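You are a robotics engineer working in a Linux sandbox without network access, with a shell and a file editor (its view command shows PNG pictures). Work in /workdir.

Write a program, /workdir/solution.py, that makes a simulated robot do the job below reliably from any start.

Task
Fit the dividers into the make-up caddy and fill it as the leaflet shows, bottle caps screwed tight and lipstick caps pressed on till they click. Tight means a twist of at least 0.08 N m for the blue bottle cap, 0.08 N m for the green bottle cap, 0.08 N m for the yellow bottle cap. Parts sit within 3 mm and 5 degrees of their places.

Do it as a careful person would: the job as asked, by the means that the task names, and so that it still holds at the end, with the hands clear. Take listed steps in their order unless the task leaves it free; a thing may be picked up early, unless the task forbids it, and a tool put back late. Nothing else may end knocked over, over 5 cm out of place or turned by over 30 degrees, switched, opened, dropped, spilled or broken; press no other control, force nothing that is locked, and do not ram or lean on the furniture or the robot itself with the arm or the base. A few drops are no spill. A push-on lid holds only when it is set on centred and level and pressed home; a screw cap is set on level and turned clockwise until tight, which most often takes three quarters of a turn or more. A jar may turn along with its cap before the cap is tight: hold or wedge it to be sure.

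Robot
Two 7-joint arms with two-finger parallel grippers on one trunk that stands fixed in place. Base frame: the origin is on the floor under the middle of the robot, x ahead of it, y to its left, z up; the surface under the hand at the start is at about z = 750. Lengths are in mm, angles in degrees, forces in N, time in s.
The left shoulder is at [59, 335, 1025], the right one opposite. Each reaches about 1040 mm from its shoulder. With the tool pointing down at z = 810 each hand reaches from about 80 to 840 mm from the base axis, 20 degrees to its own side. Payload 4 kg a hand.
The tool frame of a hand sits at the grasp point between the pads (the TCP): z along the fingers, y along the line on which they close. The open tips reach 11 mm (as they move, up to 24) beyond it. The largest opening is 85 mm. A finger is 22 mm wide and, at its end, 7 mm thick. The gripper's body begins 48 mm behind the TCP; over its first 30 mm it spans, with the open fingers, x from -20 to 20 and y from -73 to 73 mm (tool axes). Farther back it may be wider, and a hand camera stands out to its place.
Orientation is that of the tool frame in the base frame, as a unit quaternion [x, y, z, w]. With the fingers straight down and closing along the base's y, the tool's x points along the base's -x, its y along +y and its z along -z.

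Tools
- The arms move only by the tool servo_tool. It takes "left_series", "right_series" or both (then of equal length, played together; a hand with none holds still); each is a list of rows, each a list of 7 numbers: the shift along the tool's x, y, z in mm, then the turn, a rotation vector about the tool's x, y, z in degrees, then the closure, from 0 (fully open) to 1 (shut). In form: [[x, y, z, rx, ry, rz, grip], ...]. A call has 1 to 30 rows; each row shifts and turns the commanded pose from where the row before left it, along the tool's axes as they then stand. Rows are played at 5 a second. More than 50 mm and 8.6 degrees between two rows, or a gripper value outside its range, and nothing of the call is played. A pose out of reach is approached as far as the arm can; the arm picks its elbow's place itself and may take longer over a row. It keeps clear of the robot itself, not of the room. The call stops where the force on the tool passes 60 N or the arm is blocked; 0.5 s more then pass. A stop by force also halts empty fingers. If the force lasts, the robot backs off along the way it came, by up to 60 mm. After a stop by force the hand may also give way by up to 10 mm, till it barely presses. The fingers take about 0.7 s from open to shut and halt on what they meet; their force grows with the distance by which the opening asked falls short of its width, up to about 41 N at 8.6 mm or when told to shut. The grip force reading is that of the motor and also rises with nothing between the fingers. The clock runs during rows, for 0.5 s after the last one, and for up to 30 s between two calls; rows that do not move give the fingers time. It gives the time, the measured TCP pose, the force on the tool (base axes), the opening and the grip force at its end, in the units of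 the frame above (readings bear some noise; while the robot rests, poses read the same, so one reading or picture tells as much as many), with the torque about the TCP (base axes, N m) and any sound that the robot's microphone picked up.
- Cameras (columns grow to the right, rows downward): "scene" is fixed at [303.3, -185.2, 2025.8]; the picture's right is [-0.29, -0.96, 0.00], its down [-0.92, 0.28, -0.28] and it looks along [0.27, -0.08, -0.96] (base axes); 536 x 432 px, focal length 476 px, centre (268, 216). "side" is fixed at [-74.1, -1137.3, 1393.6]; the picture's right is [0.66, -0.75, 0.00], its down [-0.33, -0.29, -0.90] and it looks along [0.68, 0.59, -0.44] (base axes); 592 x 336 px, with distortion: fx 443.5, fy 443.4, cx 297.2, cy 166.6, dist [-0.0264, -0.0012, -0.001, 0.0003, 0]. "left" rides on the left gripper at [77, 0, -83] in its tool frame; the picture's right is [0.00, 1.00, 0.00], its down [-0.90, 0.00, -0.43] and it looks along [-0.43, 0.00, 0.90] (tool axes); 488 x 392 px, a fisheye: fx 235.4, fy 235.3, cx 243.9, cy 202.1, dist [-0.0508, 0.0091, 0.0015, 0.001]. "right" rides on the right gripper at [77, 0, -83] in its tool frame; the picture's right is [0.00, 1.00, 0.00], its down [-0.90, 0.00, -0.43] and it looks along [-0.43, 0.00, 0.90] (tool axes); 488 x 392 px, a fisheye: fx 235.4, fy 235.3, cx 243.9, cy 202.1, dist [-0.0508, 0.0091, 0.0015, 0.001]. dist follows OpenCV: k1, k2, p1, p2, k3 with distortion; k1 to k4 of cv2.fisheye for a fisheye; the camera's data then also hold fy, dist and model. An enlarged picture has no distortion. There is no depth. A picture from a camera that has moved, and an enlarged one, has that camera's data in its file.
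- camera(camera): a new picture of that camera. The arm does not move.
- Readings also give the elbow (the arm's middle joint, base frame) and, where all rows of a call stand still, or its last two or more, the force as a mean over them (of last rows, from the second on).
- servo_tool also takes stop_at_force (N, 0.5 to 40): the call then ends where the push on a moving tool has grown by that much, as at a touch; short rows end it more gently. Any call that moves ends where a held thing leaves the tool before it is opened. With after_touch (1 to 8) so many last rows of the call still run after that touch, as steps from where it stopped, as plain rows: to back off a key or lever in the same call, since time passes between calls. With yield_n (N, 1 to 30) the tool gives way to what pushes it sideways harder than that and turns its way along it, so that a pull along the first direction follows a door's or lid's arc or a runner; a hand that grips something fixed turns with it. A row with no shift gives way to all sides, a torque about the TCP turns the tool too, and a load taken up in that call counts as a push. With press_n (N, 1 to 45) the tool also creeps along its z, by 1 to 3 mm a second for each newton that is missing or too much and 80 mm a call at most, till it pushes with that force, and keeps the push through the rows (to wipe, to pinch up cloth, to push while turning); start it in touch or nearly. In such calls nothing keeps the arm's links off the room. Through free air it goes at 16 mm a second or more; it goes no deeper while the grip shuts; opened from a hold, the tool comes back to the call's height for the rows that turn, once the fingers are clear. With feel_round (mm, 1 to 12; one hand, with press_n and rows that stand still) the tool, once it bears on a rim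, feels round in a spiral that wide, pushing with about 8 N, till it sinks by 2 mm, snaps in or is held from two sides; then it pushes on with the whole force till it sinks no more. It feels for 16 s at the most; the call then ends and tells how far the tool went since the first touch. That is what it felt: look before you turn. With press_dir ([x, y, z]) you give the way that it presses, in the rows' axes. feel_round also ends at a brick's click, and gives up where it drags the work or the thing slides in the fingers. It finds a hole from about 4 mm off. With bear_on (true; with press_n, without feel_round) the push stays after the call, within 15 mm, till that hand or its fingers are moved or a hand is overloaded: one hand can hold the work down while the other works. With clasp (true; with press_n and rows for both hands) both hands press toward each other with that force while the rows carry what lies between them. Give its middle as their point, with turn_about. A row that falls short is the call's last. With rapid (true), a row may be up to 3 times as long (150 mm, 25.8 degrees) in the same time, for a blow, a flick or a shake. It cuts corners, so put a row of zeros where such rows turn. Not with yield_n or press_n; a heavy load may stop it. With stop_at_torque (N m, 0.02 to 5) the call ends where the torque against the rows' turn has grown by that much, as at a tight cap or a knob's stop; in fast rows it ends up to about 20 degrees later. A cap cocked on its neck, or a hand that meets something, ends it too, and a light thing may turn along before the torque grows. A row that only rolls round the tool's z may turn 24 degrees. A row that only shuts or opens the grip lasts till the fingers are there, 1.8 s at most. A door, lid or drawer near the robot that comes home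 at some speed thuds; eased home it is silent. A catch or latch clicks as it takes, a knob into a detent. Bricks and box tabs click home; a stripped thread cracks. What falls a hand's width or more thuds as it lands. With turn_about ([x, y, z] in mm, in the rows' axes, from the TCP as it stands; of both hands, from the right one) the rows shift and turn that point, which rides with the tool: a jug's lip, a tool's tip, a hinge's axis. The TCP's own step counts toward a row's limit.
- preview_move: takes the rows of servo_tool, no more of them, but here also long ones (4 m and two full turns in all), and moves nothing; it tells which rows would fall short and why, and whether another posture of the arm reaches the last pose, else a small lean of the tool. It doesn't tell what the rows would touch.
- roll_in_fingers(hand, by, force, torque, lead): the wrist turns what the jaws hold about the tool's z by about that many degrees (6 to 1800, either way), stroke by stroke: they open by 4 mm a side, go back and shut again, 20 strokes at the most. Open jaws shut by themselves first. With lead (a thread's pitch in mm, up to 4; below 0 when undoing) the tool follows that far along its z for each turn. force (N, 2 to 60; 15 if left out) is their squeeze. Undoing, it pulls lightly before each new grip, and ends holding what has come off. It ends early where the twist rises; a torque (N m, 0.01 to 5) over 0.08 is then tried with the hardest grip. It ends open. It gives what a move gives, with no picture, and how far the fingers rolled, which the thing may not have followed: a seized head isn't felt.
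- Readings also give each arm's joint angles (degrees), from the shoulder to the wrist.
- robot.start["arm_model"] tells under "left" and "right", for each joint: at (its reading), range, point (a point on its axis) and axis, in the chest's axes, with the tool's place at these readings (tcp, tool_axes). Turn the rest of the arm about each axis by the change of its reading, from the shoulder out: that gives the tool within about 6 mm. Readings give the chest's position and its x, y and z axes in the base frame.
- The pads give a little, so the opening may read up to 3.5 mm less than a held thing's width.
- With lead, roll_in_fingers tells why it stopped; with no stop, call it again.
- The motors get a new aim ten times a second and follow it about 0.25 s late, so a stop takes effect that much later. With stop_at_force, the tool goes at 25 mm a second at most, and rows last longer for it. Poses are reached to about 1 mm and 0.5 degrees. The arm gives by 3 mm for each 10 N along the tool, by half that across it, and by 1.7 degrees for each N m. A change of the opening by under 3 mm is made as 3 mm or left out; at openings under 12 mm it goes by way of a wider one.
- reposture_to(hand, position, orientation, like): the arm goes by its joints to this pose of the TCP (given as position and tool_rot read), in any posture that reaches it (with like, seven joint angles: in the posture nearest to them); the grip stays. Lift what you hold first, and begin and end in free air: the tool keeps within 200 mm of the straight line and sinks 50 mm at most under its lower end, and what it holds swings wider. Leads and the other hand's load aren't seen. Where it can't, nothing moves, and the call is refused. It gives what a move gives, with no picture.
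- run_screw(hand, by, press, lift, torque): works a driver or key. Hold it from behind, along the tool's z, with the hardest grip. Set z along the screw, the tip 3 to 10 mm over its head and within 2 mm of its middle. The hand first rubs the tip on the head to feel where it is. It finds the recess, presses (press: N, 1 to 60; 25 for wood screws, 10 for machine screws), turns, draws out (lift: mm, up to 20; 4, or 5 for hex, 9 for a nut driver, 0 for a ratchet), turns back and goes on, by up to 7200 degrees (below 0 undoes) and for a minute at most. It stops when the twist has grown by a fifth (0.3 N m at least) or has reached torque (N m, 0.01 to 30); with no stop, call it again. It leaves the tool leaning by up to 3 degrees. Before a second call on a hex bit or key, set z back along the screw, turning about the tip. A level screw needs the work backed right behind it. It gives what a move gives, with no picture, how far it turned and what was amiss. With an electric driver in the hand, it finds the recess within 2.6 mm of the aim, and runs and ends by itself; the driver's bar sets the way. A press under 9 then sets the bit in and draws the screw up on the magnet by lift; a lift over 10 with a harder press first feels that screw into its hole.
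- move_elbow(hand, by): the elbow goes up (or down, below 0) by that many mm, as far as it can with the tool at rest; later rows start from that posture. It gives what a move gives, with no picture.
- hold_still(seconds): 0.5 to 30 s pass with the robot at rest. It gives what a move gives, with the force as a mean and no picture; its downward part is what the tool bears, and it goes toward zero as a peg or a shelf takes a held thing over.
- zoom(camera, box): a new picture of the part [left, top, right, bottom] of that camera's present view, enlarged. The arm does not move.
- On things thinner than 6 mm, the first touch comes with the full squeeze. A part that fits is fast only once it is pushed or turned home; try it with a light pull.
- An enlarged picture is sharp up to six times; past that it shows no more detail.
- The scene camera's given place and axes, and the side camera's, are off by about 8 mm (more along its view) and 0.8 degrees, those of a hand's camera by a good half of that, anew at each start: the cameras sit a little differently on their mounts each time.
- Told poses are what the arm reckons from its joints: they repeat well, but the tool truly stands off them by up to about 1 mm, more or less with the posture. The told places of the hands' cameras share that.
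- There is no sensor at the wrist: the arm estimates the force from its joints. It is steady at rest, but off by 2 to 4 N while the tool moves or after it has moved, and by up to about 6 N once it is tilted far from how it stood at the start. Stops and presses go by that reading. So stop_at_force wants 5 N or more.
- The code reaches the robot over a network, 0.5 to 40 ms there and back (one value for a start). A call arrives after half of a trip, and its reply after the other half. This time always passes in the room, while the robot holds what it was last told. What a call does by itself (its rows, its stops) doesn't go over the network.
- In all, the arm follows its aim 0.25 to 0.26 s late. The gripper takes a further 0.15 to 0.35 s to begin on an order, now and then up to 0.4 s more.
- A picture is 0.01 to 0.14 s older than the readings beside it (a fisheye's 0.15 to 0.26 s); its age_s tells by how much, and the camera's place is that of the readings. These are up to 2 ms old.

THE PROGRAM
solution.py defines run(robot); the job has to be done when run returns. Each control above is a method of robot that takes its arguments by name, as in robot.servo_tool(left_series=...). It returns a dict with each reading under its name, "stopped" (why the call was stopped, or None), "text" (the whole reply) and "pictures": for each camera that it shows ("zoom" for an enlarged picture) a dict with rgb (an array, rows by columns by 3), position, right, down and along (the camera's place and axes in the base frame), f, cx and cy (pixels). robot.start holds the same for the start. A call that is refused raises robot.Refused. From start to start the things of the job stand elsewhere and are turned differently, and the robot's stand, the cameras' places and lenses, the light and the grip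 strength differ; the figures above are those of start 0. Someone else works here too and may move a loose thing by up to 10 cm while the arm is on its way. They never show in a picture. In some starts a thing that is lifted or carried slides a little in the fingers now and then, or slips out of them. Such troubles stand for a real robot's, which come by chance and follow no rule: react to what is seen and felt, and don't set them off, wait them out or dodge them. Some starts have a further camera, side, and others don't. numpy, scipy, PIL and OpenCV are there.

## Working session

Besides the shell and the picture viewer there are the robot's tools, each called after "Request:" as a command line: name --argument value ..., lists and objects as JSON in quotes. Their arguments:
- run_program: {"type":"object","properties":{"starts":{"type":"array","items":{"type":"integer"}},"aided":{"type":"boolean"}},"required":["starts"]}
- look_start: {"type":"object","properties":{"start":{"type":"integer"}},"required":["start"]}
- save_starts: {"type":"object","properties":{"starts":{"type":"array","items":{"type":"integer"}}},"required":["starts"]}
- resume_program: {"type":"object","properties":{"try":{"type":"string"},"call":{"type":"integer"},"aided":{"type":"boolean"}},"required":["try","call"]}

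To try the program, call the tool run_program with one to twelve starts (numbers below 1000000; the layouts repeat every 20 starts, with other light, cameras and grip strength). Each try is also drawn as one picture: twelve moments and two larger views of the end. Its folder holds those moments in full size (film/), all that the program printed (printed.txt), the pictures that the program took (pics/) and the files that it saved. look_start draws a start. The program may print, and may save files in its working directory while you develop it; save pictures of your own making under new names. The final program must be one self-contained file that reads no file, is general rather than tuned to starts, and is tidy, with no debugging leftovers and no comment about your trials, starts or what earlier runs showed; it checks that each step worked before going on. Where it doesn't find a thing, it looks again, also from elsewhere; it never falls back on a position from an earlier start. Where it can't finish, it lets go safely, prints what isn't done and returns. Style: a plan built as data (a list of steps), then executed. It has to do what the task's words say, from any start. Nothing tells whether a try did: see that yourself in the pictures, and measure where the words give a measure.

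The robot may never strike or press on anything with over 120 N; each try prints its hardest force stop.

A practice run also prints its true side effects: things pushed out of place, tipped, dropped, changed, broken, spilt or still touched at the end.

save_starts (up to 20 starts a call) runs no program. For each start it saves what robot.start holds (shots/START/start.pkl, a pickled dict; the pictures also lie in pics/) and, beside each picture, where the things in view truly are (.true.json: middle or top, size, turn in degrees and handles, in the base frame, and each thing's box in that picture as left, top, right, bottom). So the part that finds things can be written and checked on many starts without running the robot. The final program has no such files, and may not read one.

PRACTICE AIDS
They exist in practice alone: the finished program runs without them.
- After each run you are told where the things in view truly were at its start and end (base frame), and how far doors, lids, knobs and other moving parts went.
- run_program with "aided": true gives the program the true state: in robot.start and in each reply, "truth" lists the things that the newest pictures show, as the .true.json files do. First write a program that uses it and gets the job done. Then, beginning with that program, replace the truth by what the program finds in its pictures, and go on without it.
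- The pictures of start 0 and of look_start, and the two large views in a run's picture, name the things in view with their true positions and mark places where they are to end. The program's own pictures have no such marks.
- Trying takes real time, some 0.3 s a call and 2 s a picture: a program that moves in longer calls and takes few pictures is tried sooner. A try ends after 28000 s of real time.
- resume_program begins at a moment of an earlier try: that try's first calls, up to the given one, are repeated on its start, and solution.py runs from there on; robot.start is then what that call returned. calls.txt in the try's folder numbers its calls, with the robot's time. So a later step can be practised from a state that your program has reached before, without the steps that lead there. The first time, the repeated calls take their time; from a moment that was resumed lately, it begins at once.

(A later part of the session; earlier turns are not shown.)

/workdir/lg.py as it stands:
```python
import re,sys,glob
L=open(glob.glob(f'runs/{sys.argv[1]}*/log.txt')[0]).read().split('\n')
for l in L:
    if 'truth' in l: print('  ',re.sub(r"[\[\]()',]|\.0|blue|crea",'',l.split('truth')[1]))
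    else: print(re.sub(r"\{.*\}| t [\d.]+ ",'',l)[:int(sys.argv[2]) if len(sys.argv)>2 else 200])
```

Request:
resume_program --try "016_start0" --call 213 --aided true

```text
start 0: the program ran to its end; ended at 1268 s after 655 calls; force stops 0; side effects: none; picture: runs/023_start0/film.png
truly, at the start (base frame, mm): cream make-up caddy middle [613.0, -8.0, 775.0], turned 97.0 degrees; long pink divider middle [756.0, 247.0, 780.0], turned -93.0 degrees; short pink divider middle [754.0, 199.0, 780.0], turned -93.0 degrees; short pink divider middle [752.0, 151.0, 780.0], turned -93.0 degrees; red lipstick middle [545.0, 282.0, 791.0], turned -18.0 degrees; orange lipstick middle [620.0, 112.0, 791.0], turned -112.0 degrees; purple lipstick middle [780.0, -51.0, 791.0], turned -65.0 degrees; blue lotion bottle middle [786.0, -302.0, 792.0], turned 108.0 degrees; green lotion bottle middle [547.0, -312.0, 792.0], turned -108.0 degrees; yellow lotion bottle middle [694.0, -87.0, 792.0], turned -90.0 degrees; red lipstick cap middle [693.0, -371.0, 773.0], turned 135.0 degrees; orange lipstick cap middle [647.0, -211.0, 773.0], turned -115.0 degrees; purple lipstick cap middle [559.0, -380.0, 773.0], turned 82.0 degrees; blue bottle cap middle [709.0, -155.0, 766.0], turned -21.0 degrees; green bottle cap middle [584.0, 189.0, 766.0], turned -168.0 degrees; yellow bottle cap middle [753.0, -211.0, 766.0], turned 115.0 degrees
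truly, at the end (base frame, mm): cream make-up caddy middle [366.0, 0.0, 769.0], turned 89.0 degrees; long pink divider middle [371.0, 0.0, 776.0], turned 179.0 degrees; short pink divider middle [366.0, 22.0, 776.0], turned 89.0 degrees; short pink divider middle [365.0, -22.0, 776.0], turned 89.0 degrees; red lipstick middle [387.0, -44.0, 793.0], turned 80.0 degrees; orange lipstick middle [388.0, 0.0, 793.0], turned -160.0 degrees; purple lipstick middle [390.0, 43.0, 793.0], turned -150.0 degrees; blue lotion bottle middle [348.0, -43.0, 794.0], turned -180.0 degrees; green lotion bottle middle [346.0, 0.0, 794.0], turned -1.0 degrees; yellow lotion bottle middle [348.0, 44.0, 794.0], turned 0.0 degrees; red lipstick cap middle [387.0, -44.0, 818.0], turned 63.0 degrees; orange lipstick cap middle [388.0, 0.0, 818.0], turned -86.0 degrees; purple lipstick cap middle [390.0, 43.0, 818.0], turned 20.0 degrees; blue bottle cap middle [348.0, -43.0, 830.0], turned -135.0 degrees; green bottle cap middle [346.0, 0.0, 830.0], turned 7.0 degrees; yellow bottle cap middle [348.0, 44.0, 830.0], turned -171.0 degrees
the purple lipstick has slipped from the fingers
the orange lipstick cap has slipped from the fingers
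```

```bash
cd /workdir && ./sm.sh 023; cat sm.sh; cat src/d_arm.py src/e_grasp.py
```

```text
== 023_start0
[213] blueB cap ~-0.01 ~-0.04 ~-0.07 ~0.01 ~0.02 ~0.03 ~0.0 ~0.29 ~0.32 [290] blueB nudge [314] greenB cap ~-0.02 ~0.02 ~0.07 ~0.02 ~-0.1 ~0.01 ~-0.11 ~0.24 ~0.22 [387] greenB nudge [413] yellowB cap [413] bring_near yellowB cap ~0.0 ~0.04 ~-0.02 ~-0.01 ~0.02 ~0.07 ~-0.04 ~0.32 ~0.34 [502] yellowB nudge [526] redL nudge [576] orangeL [603] purpleL [603] bring_near purpleL [613] FAULT the purpleL has slipped from the fingers [615] find_again purpleL [625] find_all [652] purpleL+ [652] bring_near purpleL [696] redL cap <snap> [721] redL+ [727] orangeL cap [736] FAULT the orangeL cap has slipped from the fingers [738] find_again orangeL cap [748] orangeL cap+ [748] examine orangeL cap [754] bring_near orangeL cap <snap> [794] orangeL+ [800] purpleL cap [800] examine purpleL cap <snap> [831] purpleL++ nudge [855] all parts 
#!/bin/bash
# summary of runs
for d in /workdir/runs/$1*; do echo "== $(basename $d)"; grep 'STEP\|FAULT\|twist\|Error\|nudge\|heard\|bring_near\|find_a\|examine' $d/log.txt | grep -v 'plan ->' | sed 's/.*heard: \([a-z]*\).*/<\1>/; s/\[[0-9]*\] twist /~/; s/ cpu [0-9]*//; s/\[[0-9]*\] nudge.*/nudge/; s/STEP //; s/ bottle/B/g; s/ lipstick/L/g; s/ divider/D/g' | cut -c1-150 | tr '\n' ' '; echo; done


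# ------------------------------------------------------------------ the arms

class Fault(Exception):
    """Something went wrong that another try may mend, if need be after looking for a thing."""

    def __init__(self, message, missing=None):
        super().__init__(message)
        self.missing = missing


DOWN = turn(y=180)  # fingers down, camera on the robot's side
CLEAR_Z = 850.0  # whatever stays above this height passes over all the things


def tool_pose(position, yaw, lean=0.0):
    """Fingers down and turned by yaw, then leant so that they point towards the camera's side."""
    return shift(*position) @ turn(z=yaw) @ DOWN @ turn(y=lean)


def yaw_and_lean(pose):
    """Split a tool's orientation into a turn about the vertical and a level rotation vector."""
    lean = unit(np.cross(-UP, pose[:3, 2])) * angle_between(-UP, pose[:3, 2])
    return heading(-(turn(*-lean) @ pose)[:3, 0]), lean


class Arm:
    """One arm with its gripper and camera."""

    UPPER, FORE, WRIST = 420.8, 314.4, 309.0
    SPAN = 85.2

    def __init__(self, robot, name):
        self.robot, self.name = robot, name
        self.side = 1 if name == "left" else -1
        start = robot.start
        chest = pose_of(np.transpose(start["chest axes"]), start["chest position"])
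        self.shoulder = carry(chest, start["arm_model"][name]["point"][1])
        self.lens = start["pictures"][name]
        self.mount, self.white = CAMERA_MOUNT, (1, 1, 1)
        self.closure, self.clicked = 0.0, False
        self.held, self.hold, self.width = None, None, 0  # the load, its pose in the tool frame, its width
        self.note(start)

    def note(self, reply):
        """Take over the readings of a reply."""
        self.reply, self.settled = reply, False
        rotation = Rotation.from_quat(reply[self.name + "_tool_rot"]).as_matrix()
        self.pose = pose_of(rotation, reply[self.name + "_position"])
        self.opening = max(reply[self.name + "_grip_width"], 0)
        self.torque = reply[self.name + "_moment"][2]
        self.clicked |= bool(re.search(r"heard:.*(snap|click)", reply.get("text", "")))
        if self.held:
            self.held.pose = self.pose @ self.hold

    def wait(self):
        self.note(self.robot.hold_still(seconds=0.5))

    def keep_hold(self):
        """Make sure that the load is still between the fingers."""
        if self.held and self.opening < self.width - 3:
            thing, self.held = self.held, None
            raise Fault(f"the {thing} has slipped from the fingers", thing)

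    # what the arm can reach

    def twist(self, pose):
        """Roughly the last joint's angle: zero with the camera facing away from the shoulder."""
        return wrap(yaw_and_lean(pose)[0] - heading(pose[:3, 3] - self.shoulder) - 180)

    def strain(self, pose):
        """How awkward a pose is for this arm; infinite out of reach."""
        wrist = pose[:3, 3] - self.WRIST * pose[:3, 2]
        span = np.linalg.norm(wrist - self.shoulder)
        if not 310 < span < 722 or wrist[0] < 200:
            return np.inf
        along = (wrist - self.shoulder) / span
        slope = np.arccos((span ** 2 + self.FORE ** 2 - self.UPPER ** 2) / (2 * span * self.FORE))
        forearm = along * np.cos(slope) - unit(UP - along * along[2]) * np.sin(slope)
        bend, twist = angle_between(forearm, pose[:3, 2]), abs(self.twist(pose))
        if bend > 104 or twist > 162:
            return np.inf
        return max(span - 690, 0) / 30 + max(twist - 110, 0) / 50 + max(20 - bend, 0) / 10

    def raised(self, pose, opening, load=None):
        """That pose, lifted till the hand and its load (a thing and its hold) clear everything."""
        lowest = min(carry(pose, solid.points)[:, 2].min() for solid in hand_solids(round(opening)))
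        if load:
            lowest = min(lowest, load[0].lowest(pose @ load[1]))
        return shift(z=max(CLEAR_Z - lowest, 0)) @ pose

    # moving

    def play(self, poses, **options):
        """Pass through these poses, one a row. Returns why the robot stopped early, or None."""
        return self.steps([inverse(a) @ b for a, b in zip([self.pose] + poses, poses)], **options)

    def steps(self, steps, **options):
        """Make these steps in the tool's own frame."""
        rows = [[*step[:3, 3].tolist(), *rotation_vector(step).tolist(), self.closure] for step in steps]
        for k in range(0, len(rows), 30):
            self.note(self.robot.servo_tool(**{self.name + "_series": rows[k:k + 30]}, **options))
            self.keep_hold()
            if self.reply["stopped"]:
                return self.reply["stopped"]
        return None

    def way(self, start, goal, pace):
        """Poses along a straight way, with the yaw changing the way round that the wrist allows."""
        (yaw, lean), (goal_yaw, goal_lean) = yaw_and_lean(start), yaw_and_lean(goal)
        twist = self.twist(start)
        if abs(twist) > 150:
            twist += 360 * round((-self.side * self.reply[self.name + "_joint angles"][6] - twist) / 360)
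        swing = wrap(goal_yaw - yaw)
        if abs(swing) > 15:
            sweep = heading(goal[:3, 3] - self.shoulder) - heading(start[:3, 3] - self.shoulder)
            swing = self.twist(goal) - twist + sweep
        step = goal[:3, 3] - start[:3, 3]
        count = max(np.linalg.norm(step) / pace, (abs(swing) + np.linalg.norm(goal_lean - lean)) / 8.2, 1)
        return [shift(*start[:3, 3] + share * step) @ turn(*lean + share * (goal_lean - lean))
                @ turn(z=yaw + share * swing) @ DOWN for share in np.linspace(0, 1, int(np.ceil(count)) + 1)[1:]]

    def follow(self, poses, within=2.5):
        """Move through free air and make sure of arriving."""
        goal = poses[-1]
        for _ in range(3):
            stopped = self.play(poses + [goal])
            error = inverse(goal) @ self.pose
            off = max(np.linalg.norm(error[:3, 3]), 2 * np.linalg.norm(rotation_vector(error)))
            if stopped or off < within or off > 25:
                break
            poses = self.way(self.pose, goal, 10)
        if stopped or off > 6:
            raise Fault(f"the {self.name} arm did not arrive ({stopped or 'out of reach'})")

    def move(self, goal, pace=25, within=2.5):
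        self.follow(self.way(self.pose, goal, pace), within)

    def rise(self):
        """Go straight up till the hand and its load clear everything."""
        self.move(self.raised(self.pose, self.opening, self.held and (self.held, self.hold)), 12)

    def travel(self, goal):
        """Go up, across above all things, and down to the goal."""
        load = self.held and (self.held, self.hold)
        pace = 30 if load else 40
        start, end = (self.raised(pose, self.opening, load) for pose in (self.pose, goal))
        poses = [self.raised(pose, self.opening, load) for pose in self.way(start, end, pace)]
        if start[2, 3] > self.pose[2, 3] + 1:
            poses = self.way(self.pose, start, 20) + [start] + poses
        if end[2, 3] > goal[2, 3] + 1:
            poses += [end] + self.way(end, goal, 20)
        self.follow(poses)

    def feel(self, goal, pace, force):
        """Move straight towards the goal till something pushes back. Returns whether it did."""
        return bool(self.play(self.way(self.pose, goal, pace), stop_at_force=force))

    def press(self, force, **options):
        self.steps([np.eye(4)] * 5, press_n=force, **options)

    def roll(self, angle, pace, **options):
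        """Turn about the tool's z, clockwise for a hand that points down."""
        count = max(int(np.ceil(abs(angle) / pace)), 1)
        return self.steps([turn(z=angle / count)] * count, **options)

    def grip(self, opening):
        closure = float(np.clip(1 - opening / self.SPAN, 0, 1))
        if closure != self.closure:
            self.closure = closure
            self.play([self.pose])

    def let_go(self, opening):
        self.held = None
        self.grip(opening)

    # looking

    def picture(self, box=None):
        if not self.settled:
            self.wait()
        self.settled = True
        if box is None:
            picture = self.robot.camera(camera=self.name)["pictures"][self.name]
        else:
            picture = self.robot.zoom(camera=self.name, box=[int(edge) for edge in box])["pictures"]["zoom"]
        self.pose[:3, :3] = (camera_pose(picture) @ inverse(CAMERA_MOUNT))[:3, :3]
        return picture

    def look(self, points=None, at_load=False):
        """A wide view, or a close-up that holds these points."""
        box = None
        if points is not None:
            at = pixels_of(self.lens, carry(inverse(self.pose @ self.mount), points))
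            half = np.clip(np.ptp(at, axis=0).max() / 2 + 14, 42, 190)
            middle = np.clip((at.min(0) + at.max(0)) / 2, half, np.array(self.lens["rgb"].shape[1::-1]) - half)
            box = np.r_[middle - half, middle + half]
        picture = self.picture(box)
        hands = [(hand_solids(round(self.opening))[:-1], self.pose.copy())]
        if self.held and not at_load:
            hands.append(self.held.body(self.pose @ self.hold))
        return View(picture, self.pose @ self.mount, self.white, hands)


# ------------------------------------------------------------------ choosing how to take and put

# A spot of the thing that comes between the pads, its width there, and the ways the pads may face.
Grip = namedtuple("Grip", "spot width yaws")
ANY_WAY, SQUARE_ON = range(0, 360, 15), range(0, 360, 90)
WORKING_GRIPS = {
    "caddy": [Grip((0, y, 24), 5, (0, 180)) for y in (-39.5, 39.5)]
    + [Grip((x, 14, 24), 5, (90, 270)) for x in (-66.5, 66.5)],
    "long divider": [Grip((0, 0, 27), 4, (0, 180))],
    "short divider": [Grip((13, 0, 27), 4, (0, 180))],
    "bottle": [Grip((0, 0, 50), 33, SQUARE_ON)],
    "bottle cap": [Grip((0, 0, 15), 26, ANY_WAY)],
    "closed bottle": [Grip((0, 0, 77), 26, ANY_WAY)],
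    "lipstick": [Grip((0, 0, 53), 17, ANY_WAY)],
    "lipstick cap": [Grip((0, 0, 25), 23, ANY_WAY)],
    "closed lipstick": [Grip((0, 0, 67), 23, ANY_WAY)]}
MOVING_GRIPS = {
    "bottle": [Grip((0, 0, z), 33, SQUARE_ON) for z in (42, 25)],
    "bottle cap": [Grip((0, 0, z), 26, ANY_WAY) for z in (12, 16)],
    "lipstick": [Grip((0, 0, 29), 23, ANY_WAY)],
    "lipstick cap": [Grip((0, 0, z), 23, ANY_WAY) for z in (20, 25)]}
PAD_INSET = 8.0  # from the fingertips back to the gripped spot
FINGER_GAP = 6.0  # between each pad and the thing on the way in and out

# The arm, the tool's pose in the thing's frame, the width between the pads, the thing's new pose.
Transfer = namedtuple("Transfer", "arm grasp width goal")


def clearance(tool, opening, obstacles, mat):
    """The least distance of the hand in that pose from the desk and from the obstacles' points."""
    solids = hand_solids(round(opening))
    near = carry(inverse(tool), obstacles)
    near = near[np.linalg.norm(near - (0, 0, -45), axis=1) < 135]
    corners = carry(tool, np.vstack([solid.points for solid in solids]))
    lowest = corners[np.argmin(corners[:, 2])]
    floor = lowest[2] - (MAT_Z if mat.margin(lowest) > -15 else DESK_Z)
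    return min([floor + 2] + [solid.distance(near).min(initial=99) for solid in solids])


def choose_transfer(arms, thing, grips, leans, goals, obstacles, mat, liking):
    """The easiest way to take a thing and to put it at one of the goals; None if there is none.

    Leans are turns of the hand about its closing line, away from straight along the thing."""
    options = []
    for arm, grip, lean in itertools.product(arms, grips, leans):
        for yaw in grip.yaws:
            grasp = tool_pose(grip.spot, yaw, lean) @ shift(z=PAD_INSET - fingertip(grip.width))
            take, load = thing.pose @ grasp, (thing, inverse(grasp))
            cost = arm.strain(take) + angle_between(take[:3, 2], -UP) / 8
            if cost < np.inf and take[2, 2] < -0.3:
                cost += arm.strain(arm.raised(take, grip.width, load))
                reach_out = carry(take, [(105, 0, -80), (0, 60, -60), (0, -60, -60), (0, 0, -200)])
                cost += np.sum(mat.overhang(reach_out).max() - mat.overhang(thing.centre)).clip(0) / 40
                cost += np.linalg.norm(thing.centre - arm.shoulder) / 100
                if cost < np.inf:
                    options.append((cost, Transfer(arm, grasp, grip.width, None)))

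    def crowding(tool, width):
        gap = clearance(tool, width + 2 * FINGER_GAP, obstacles, mat)
        return np.inf if gap < 1 else max(7 - gap, 0)

    best, known = (np.inf, None), {}
    for cost, (arm, grasp, width, _) in sorted(options, key=lambda option: option[0]):
        if cost > best[0]:
            break
        cost += crowding(thing.pose @ grasp, width)
        for goal in goals if cost < best[0] else ():
            put = goal @ grasp
            key = arm.name, (put.round(1) + 0.0).tobytes()
            if key not in known:
                known[key] = arm.strain(put) + arm.strain(arm.raised(put, width, (thing, inverse(grasp))))
                if known[key] < np.inf:
                    known[key] += crowding(put, width) + liking(arm, put)
            if cost + known[key] < best[0]:
                best = cost + known[key], Transfer(arm, grasp, width, goal)
    return best[1]
```

View /workdir/runs/023_start0/film.png

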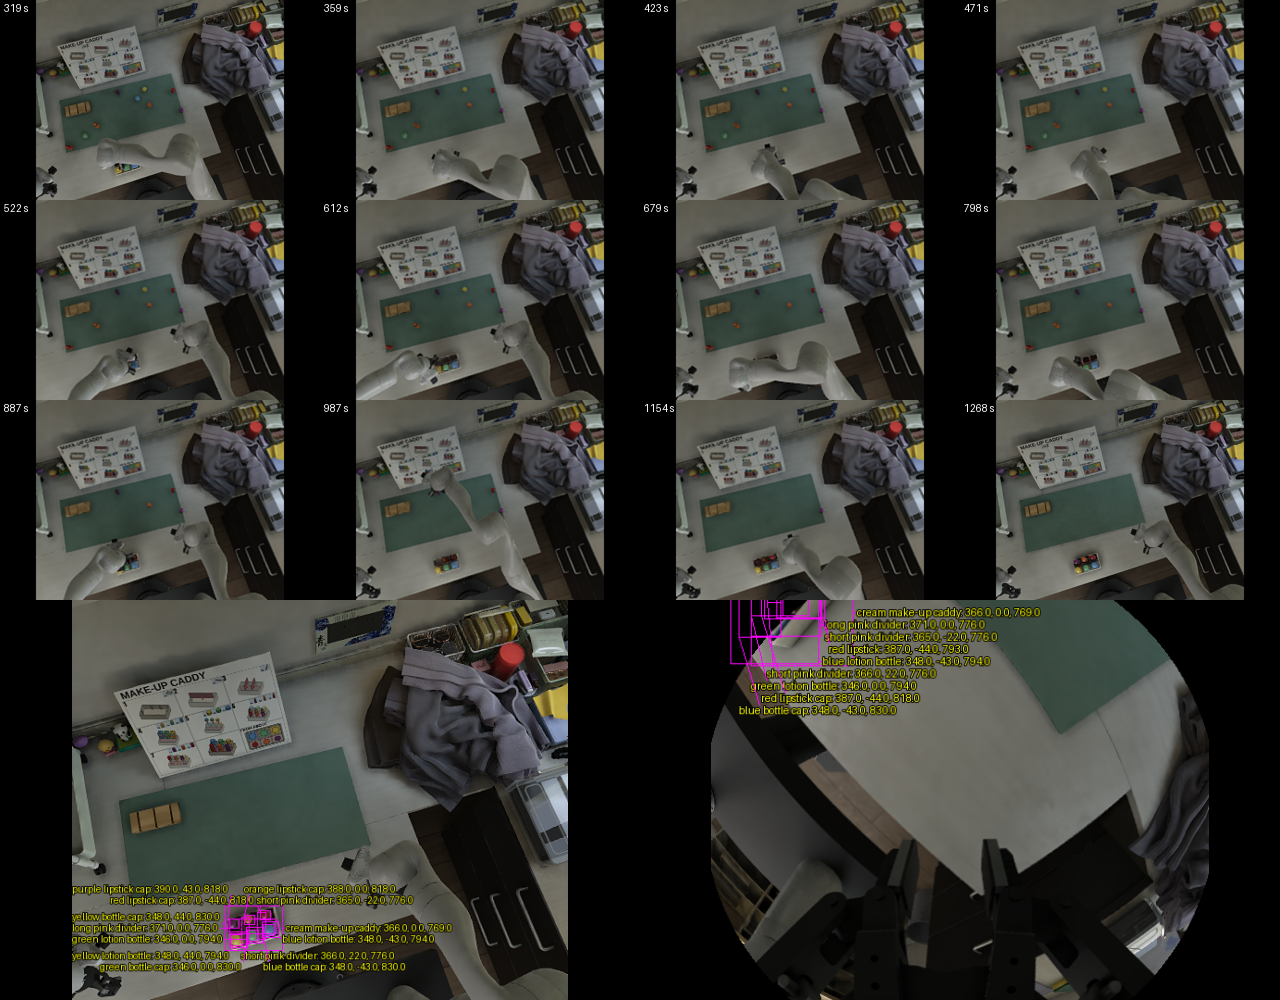

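```bash
cd /workdir && cat tail.py && python3 lg.py 023 200 | awk '/\[603\]/,/\[654\]/' | head -90
```

```text
# ==== development logging
import pickle, time, traceback
np.set_printoptions(precision=1, suppress=True, linewidth=200)
LOG, FITS, JOBS, TRUTH, NCALL = [], [], [], {}, [0]
def log(*a): LOG.append(f"[{NCALL[0]}] " + " ".join(str(round(float(x), 2)) if isinstance(x, (float, np.floating)) else str(x) for x in a))
def tname(t): return {'caddy':'cream make-up caddy','bottle':t.colour+' lotion bottle','closed bottle':t.colour+' lotion bottle','closed lipstick':t.colour+' lipstick','long divider':'long pink divider','short divider':'short pink divider'}.get(t.kind,str(t))
class Spy:
    def __init__(s, r): s.r, s.start, s.Refused = r, r.start, r.Refused
    def __getattr__(s, name):
        def call(**kw):
            o = getattr(s.r, name)(**kw); NCALL[0] += 1
            if 'truth' in o: TRUTH['now'] = o['truth']
            if name in ('servo_tool', 'roll_in_fingers', 'reposture_to'):
                h = kw.get('hand') or [k for k in kw if k.endswith('series')][0][:-7]
                opt = {k: v for k, v in kw.items() if not k.endswith('series')}
                extra = [l for l in o['text'].split('\n') if not l.startswith(('left_', 'right_', 'time', 'chest')) and 'joints allow' not in l]
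                extra = [l.replace('; the commanded pose now lies on the row\'s line, as far along as the tool got', '').replace('the force on the tool changed by as much as was asked', 'touch') for l in extra]
                log('  ', h[0], len(kw.get(h + '_series', [])), opt or '', 't', o['time'], np.array(o[h + '_position']), 'F', np.array(o[h + '_ft_force']), 'Mz', o[h + '_moment'][2], 'w', o[h + '_grip_width'], o[h + '_grasp_force'], 'j7', o[h + '_joint angles'][6], ' | '.join(extra)[:260])
            return o
        return call
_fit = fit
def fit(g, views, others=(), reaches=(6, 3, 1.5, 1), **kw):
    out = m = _fit(g, views, others, reaches, **kw)
    if not views[0].wide and g.thing.kind != 'fingers':
        t = g.thing; c = carry(m.pose, {'closed bottle': (0, 0, 36.5), 'closed lipstick': (0, 0, 35.5)}.get(t.kind, t.middle)); d = inverse(g.frame) @ m.pose @ inverse(g.pose) @ g.frame
        tt = [x for x in TRUTH.get('now', []) if x['name'] == tname(t)]
        x = min(tt, key=lambda x: np.linalg.norm(c - x['centre'])) if tt else None
        log('fit', len(FITS), t, 'views', len(views), 'score', m.score, 'moved', d[:3, 3], rotation_vector(d), 'at', c, *(('err', c - x['centre'], 'yaw', wrap(heading(m.pose[:, 0]) - x['yaw'], 90) if 'cap' not in t.kind and 'lip' not in t.kind else '', 'tilt', angle_between(m.pose[:3, 2], UP), x['tilt']) if x else ()))
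        keep = lambda v: (dict(v.lens), v.pose, v.white, v.hands)
        FITS.append(dict(kind=t.kind, colour=t.colour, guess=g[1:], pose=m.pose, score=m.score, views=[VIEWS.setdefault(id(v), (v, keep(v)))[1] for v in views], others=list(others), reaches=reaches, truth=x))
    return out
VIEWS = {}
_vi = View.__init__
def vi(s, picture, pose, white, hands=()): _vi(s, picture, pose, white, hands); s.white = white
View.__init__ = vi
def trace(cls, name):
    f = getattr(cls, name)
    if name == 'tighten':
        def h(*a): o = f(*a); log('twist', o); return o
        return setattr(cls, name, staticmethod(h))
    def g(s, *a, **k):
        log(name, *[x for x in a if isinstance(x, (Thing, str))], 'cpu', round(time.process_time()))
        o = f(s, *a, **k)
        if name == 'plan': log('  plan ->', o and (o.arm.name, 'lean', round(angle_between((a[0].pose @ o.grasp)[:3, 2], -UP)), 'twist', round(o.arm.twist(a[0].pose @ o.grasp)), round(o.arm.twist(o.goal @ o.grasp))))
        return o
    setattr(cls, name, g)
for n in TRACE if 'TRACE' in dir() else 'calibrate_cameras find_all find_again plan take put_down bring_near orient examine nudge inspect tighten'.split(): trace(Job, n)
_run = run
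_ji = Job.__init__
def ji(s, robot): _ji(s, robot); JOBS.append(s)
Job.__init__ = ji
def tr(*keys): log('truth', [(t['name'][:4] + t['name'][-4:], t['centre'], t['yaw'], t['tilt']) for t in TRUTH['now'] if any(k in t['name'] for k in keys)])
def plain(o):
    if isinstance(o, Solid): return dict(o.__dict__)
    if isinstance(o, (list, tuple)): return [plain(x) for x in o]
    return o
CKPT = {}
def snapshot(job):
    name = {id(t): n for n, t in job.things.items()}
    return pickle.dumps(dict(call=NCALL[0], start=START[0], done=job.done,
        things={n: {k: (name.get(id(v)) if k == 'base' else v) for k, v in t.__dict__.items() if k not in ('solids', 'skin')} for n, t in job.things.items()},
        arms=[{k: (name.get(id(v)) if k == 'held' else v) for k, v in a.__dict__.items() if k in ('mount', 'white', 'closure', 'held', 'hold', 'width', 'source', 'aim')} for a in job.arms],
        out=[a.name for a in job.out], mat=job.mat.__dict__))
def restore(job, d):
    job.things = {n: job.things[n] for n in d['things']}
    for n, t in d['things'].items():
        job.things[n].__dict__.update(t); job.things[n].become(t['kind']); job.things[n].base = job.things.get(t['base'])
    for a, x in zip(job.arms, d['arms']): a.__dict__.update(x); a.held = job.things.get(x['held'])
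    job.out = {a for a in job.arms if a.name in d['out']}
    job.done = d['done'] if 'done' in d else {s.part for s in PLAN[:[s.part for s in PLAN].index(RESUME[0])]}
    if job.things['caddy'].pose[2, 3] < 755: job.set_pose(job.caddy, upright(job.caddy, DESK_Z))
    job.mat = Mat.__new__(Mat); job.mat.__dict__.update(d['mat'])
START = []
_perform, _recover = Job.perform, Job.recover
def perform(s, step):
    key = step.part
    while key in CKPT: key += '+'
    CKPT[key] = snapshot(s); log('STEP', key)
    if step.part == globals().get('UNTIL'): raise SystemExit
    try: _perform(s, step)
    except Fault as f: log('FAULT', f); raise
Job.perform = perform
def run(robot):
    global PLAN
    spy = Spy(robot)
    if 'RESUME' in globals():
        import base64, zlib
        d = pickle.loads(zlib.decompress(base64.b64decode(RESUME[1]))); NCALL[0] = d['call']
        spy.start = {**robot.start, **d['start']}
        Job.calibrate_cameras = lambda s: restore(s, d)
        first = Job.find_all
        Job.find_all = lambda s, *a, **k: setattr(Job, 'find_all', first)
    st = spy.start
    START.append({'chest axes': st['chest axes'], 'chest position': st['chest position'], 'arm_model': st['arm_model'],
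                  'pictures': {h: {**st['pictures'][h], 'rgb': np.zeros(st['pictures'][h]['rgb'].shape[:2] + (0,))} for h in ('left', 'right')}})
    if 'ONLY' in globals(): PLAN = [s for s in PLAN if s.part in ONLY]
    try: _run(spy)
    except SystemExit: pass
    except Exception: print(traceback.format_exc()[-700:]); log(traceback.format_exc())
    finally:
        if JOBS and JOBS[0].mat: CKPT['end'] = snapshot(JOBS[0])
        open('log.txt', 'w').write('\n'.join(LOG))
        for f in FITS: f['others'] = plain(f['others']); f['views'] = [(v[0], v[1], v[2], plain(v[3])) for v in f['views']]
        pickle.dump(FITS, open('fits.pkl', 'wb'))
        pickle.dump(CKPT, open('ckpt.pkl', 'wb'))
[603] fit 87 cream caddy views 2 score 0.76 moved [0.8 0.1 0. ] [-0.  -0.   0.1] at [366.1   0.2 769. ] err [1.1 0.2 0. ] yaw 0.35 tilt 0.01 0
[603] fit 88 orange lipstick views 2 score 0.81 moved [-0.2 -0.3 -0. ] [-0.   0.   0.9] at [388.3  -0.4 793.5] err [ 0.3 -0.4  0.5] yaw  tilt 0.0 0
[603] STEP purple lipstick
[603] plan purple lipstick cpu 15
[603]   plan -> None
[603] bring_near purple lipstick cpu 15
[603] plan purple lipstick cpu 15
[603]   plan -> ('right', 'lean', 20, 'twist', 23, 78)
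[603] take purple lipstick cpu 16
[604]    l 9 [369.5 340.4 931. ] F [ 0.8 -1.3  1.2] Mz -0.13 w 28.4 0.0 j7 36.8 
[605]    r 1 [ 370.5 -339.5  928.2] F [ 0.  -0.1  0.8] Mz 0.17 w 34.6 0.0 j7 50.9 
[606]    r 16 [776.9 -55.3 862.5] F [-1.3  0.3  0.1] Mz 0.2 w 34.6 0.0 j7 27.2 
[608] fit 89 purple lipstick views 1 score 0.97 moved [-0.2  0.  -0. ] [-0.   0.   4.3] at [780.6 -51.6 791.5] err [ 0.6 -0.6  0.5] yaw  tilt 0.0 0
[609]    r 2 [776.7 -55.7 862.9] F [-0.8 -1.5  1.7] Mz 0.29 w 34.6 0.1 j7 32.0 
[610]    r 13 [776.3 -55.8 800.2] F [-0.6  0.8  1.6] Mz 0.19 w 34.6 0.0 j7 32.7 
[611]    r 1 [776.8 -55.  800.7] F [-1.4  0.7  1.1] Mz 0.15 w 22.8 36.2 j7 32.6 
[612]    r 5 [776.8 -55.6 825.9] F [-1.  -0.4  0.3] Mz 0.24 w 22.8 36.1 j7 32.3 
[612] put_down cpu 16
[613]    r 27 [768.3 -57.9 895.3] F [-0.5  0.7  1.7] Mz 0.19 w 13.5 0.1 j7 32.6 stopped in row 6 (right hand): the held thing left the tool; the commanded pose is now the measured one
[613] FAULT the purple lipstick has slipped from the fingers
[615]    r 2 [767.9 -58.1 895.6] F [0.2 1.6 0.3] Mz 0.17 w 13.5 0.1 j7 32.6 
[615] find_again purple lipstick cpu 16
[616]    r 3 [765.9 -26.6 875.8] F [-1.8 -0.9  0.5] Mz 0.07 w 13.5 0.2 j7 18.4 
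[617]    r 1 [765.8 -26.6 876.2] F [-1.8 -1.   0.7] Mz 0.07 w 84.8 0.0 j7 18.4 
[620]    r 6 [678.8 -63.1 865.4] F [-0.6  1.2 -1. ] Mz 0.2 w 84.8 0.0 j7 -3.4 
[623]    r 4 [ 756.4 -132.9  862.8] F [-0.8  1.6  0.8] Mz 0.27 w 84.8 0.0 j7 5.7 
[625] find_all cpu 17
[626]    r 19 [ 479.6 -212.5  960.6] F [-1.8  0.6  1.2] Mz 0.32 w 84.8 0.1 j7 98.9 
[629]    r 6 [480.  -43.2 959.8] F [-0.2 -1.2  0.8] Mz 0.23 w 84.8 0.0 j7 81.7 
[632]    r 16 [ 369.4 -340.5  930.3] F [-0.8  0.1  1.4] Mz 0.02 w 84.8 0.0 j7 51.1 
[633]    l 16 [479.7 245.9 960.2] F [0.6 0.9 1.4] Mz -0.06 w 28.4 0.1 j7 88.2 
[634]    l 1 [479.8 246.  960.2] F [ 0.3 -0.1  1.4] Mz -0.06 w 85.1 0.1 j7 88.2 
[637]    l 6 [480.8  76.4 960.2] F [1.2 0.9 0.3] Mz -0.09 w 85.1 0.0 j7 71.4 
[640]    l 21 [641.5  74.9 959.2] F [-0.4 -0.9  0.8] Mz -0.04 w 85.1 0.1 j7 -42.3 
[643]    l 6 [650.1 255.5 960.3] F [ 0.4 -0.1  2.1] Mz -0.04 w 85.1 0.1 j7 -24.7 
[646]    l 9 [370.4 341.6 931.3] F [ 0.7 -1.6  0.7] Mz -0.07 w 85.1 0.2 j7 35.8 
[647]    r 11 [635.5 -84.6 958.7] F [-0.5  1.3  0.4] Mz 0.09 w 84.8 0.0 j7 -27.7 
[650]    r 6 [ 625.  -264.5  960.9] F [-1.3  0.7 -0.6] Mz 0.14 w 84.8 0.0 j7 -8.5 
[652] STEP purple lipstick+
[652] plan purple lipstick cpu 27
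[652]   plan -> None
[652] bring_near purple lipstick cpu 27
[652] plan purple lipstick cpu 27
[652]   plan -> ('right', 'lean', 20, 'twist', 17, 63)
[652] take purple lipstick cpu 27
[653]    r 1 [ 625.2 -264.   960.6] F [-1.5  1.2 -0.5] Mz 0.13 w 34.3 0.1 j7 -8.6 
[654]    r 10 [775.1 -56.9 861.6] F [-1.3  0.2 -0.3] Mz 0.24 w 34.3 0.1 j7 18.7 
```

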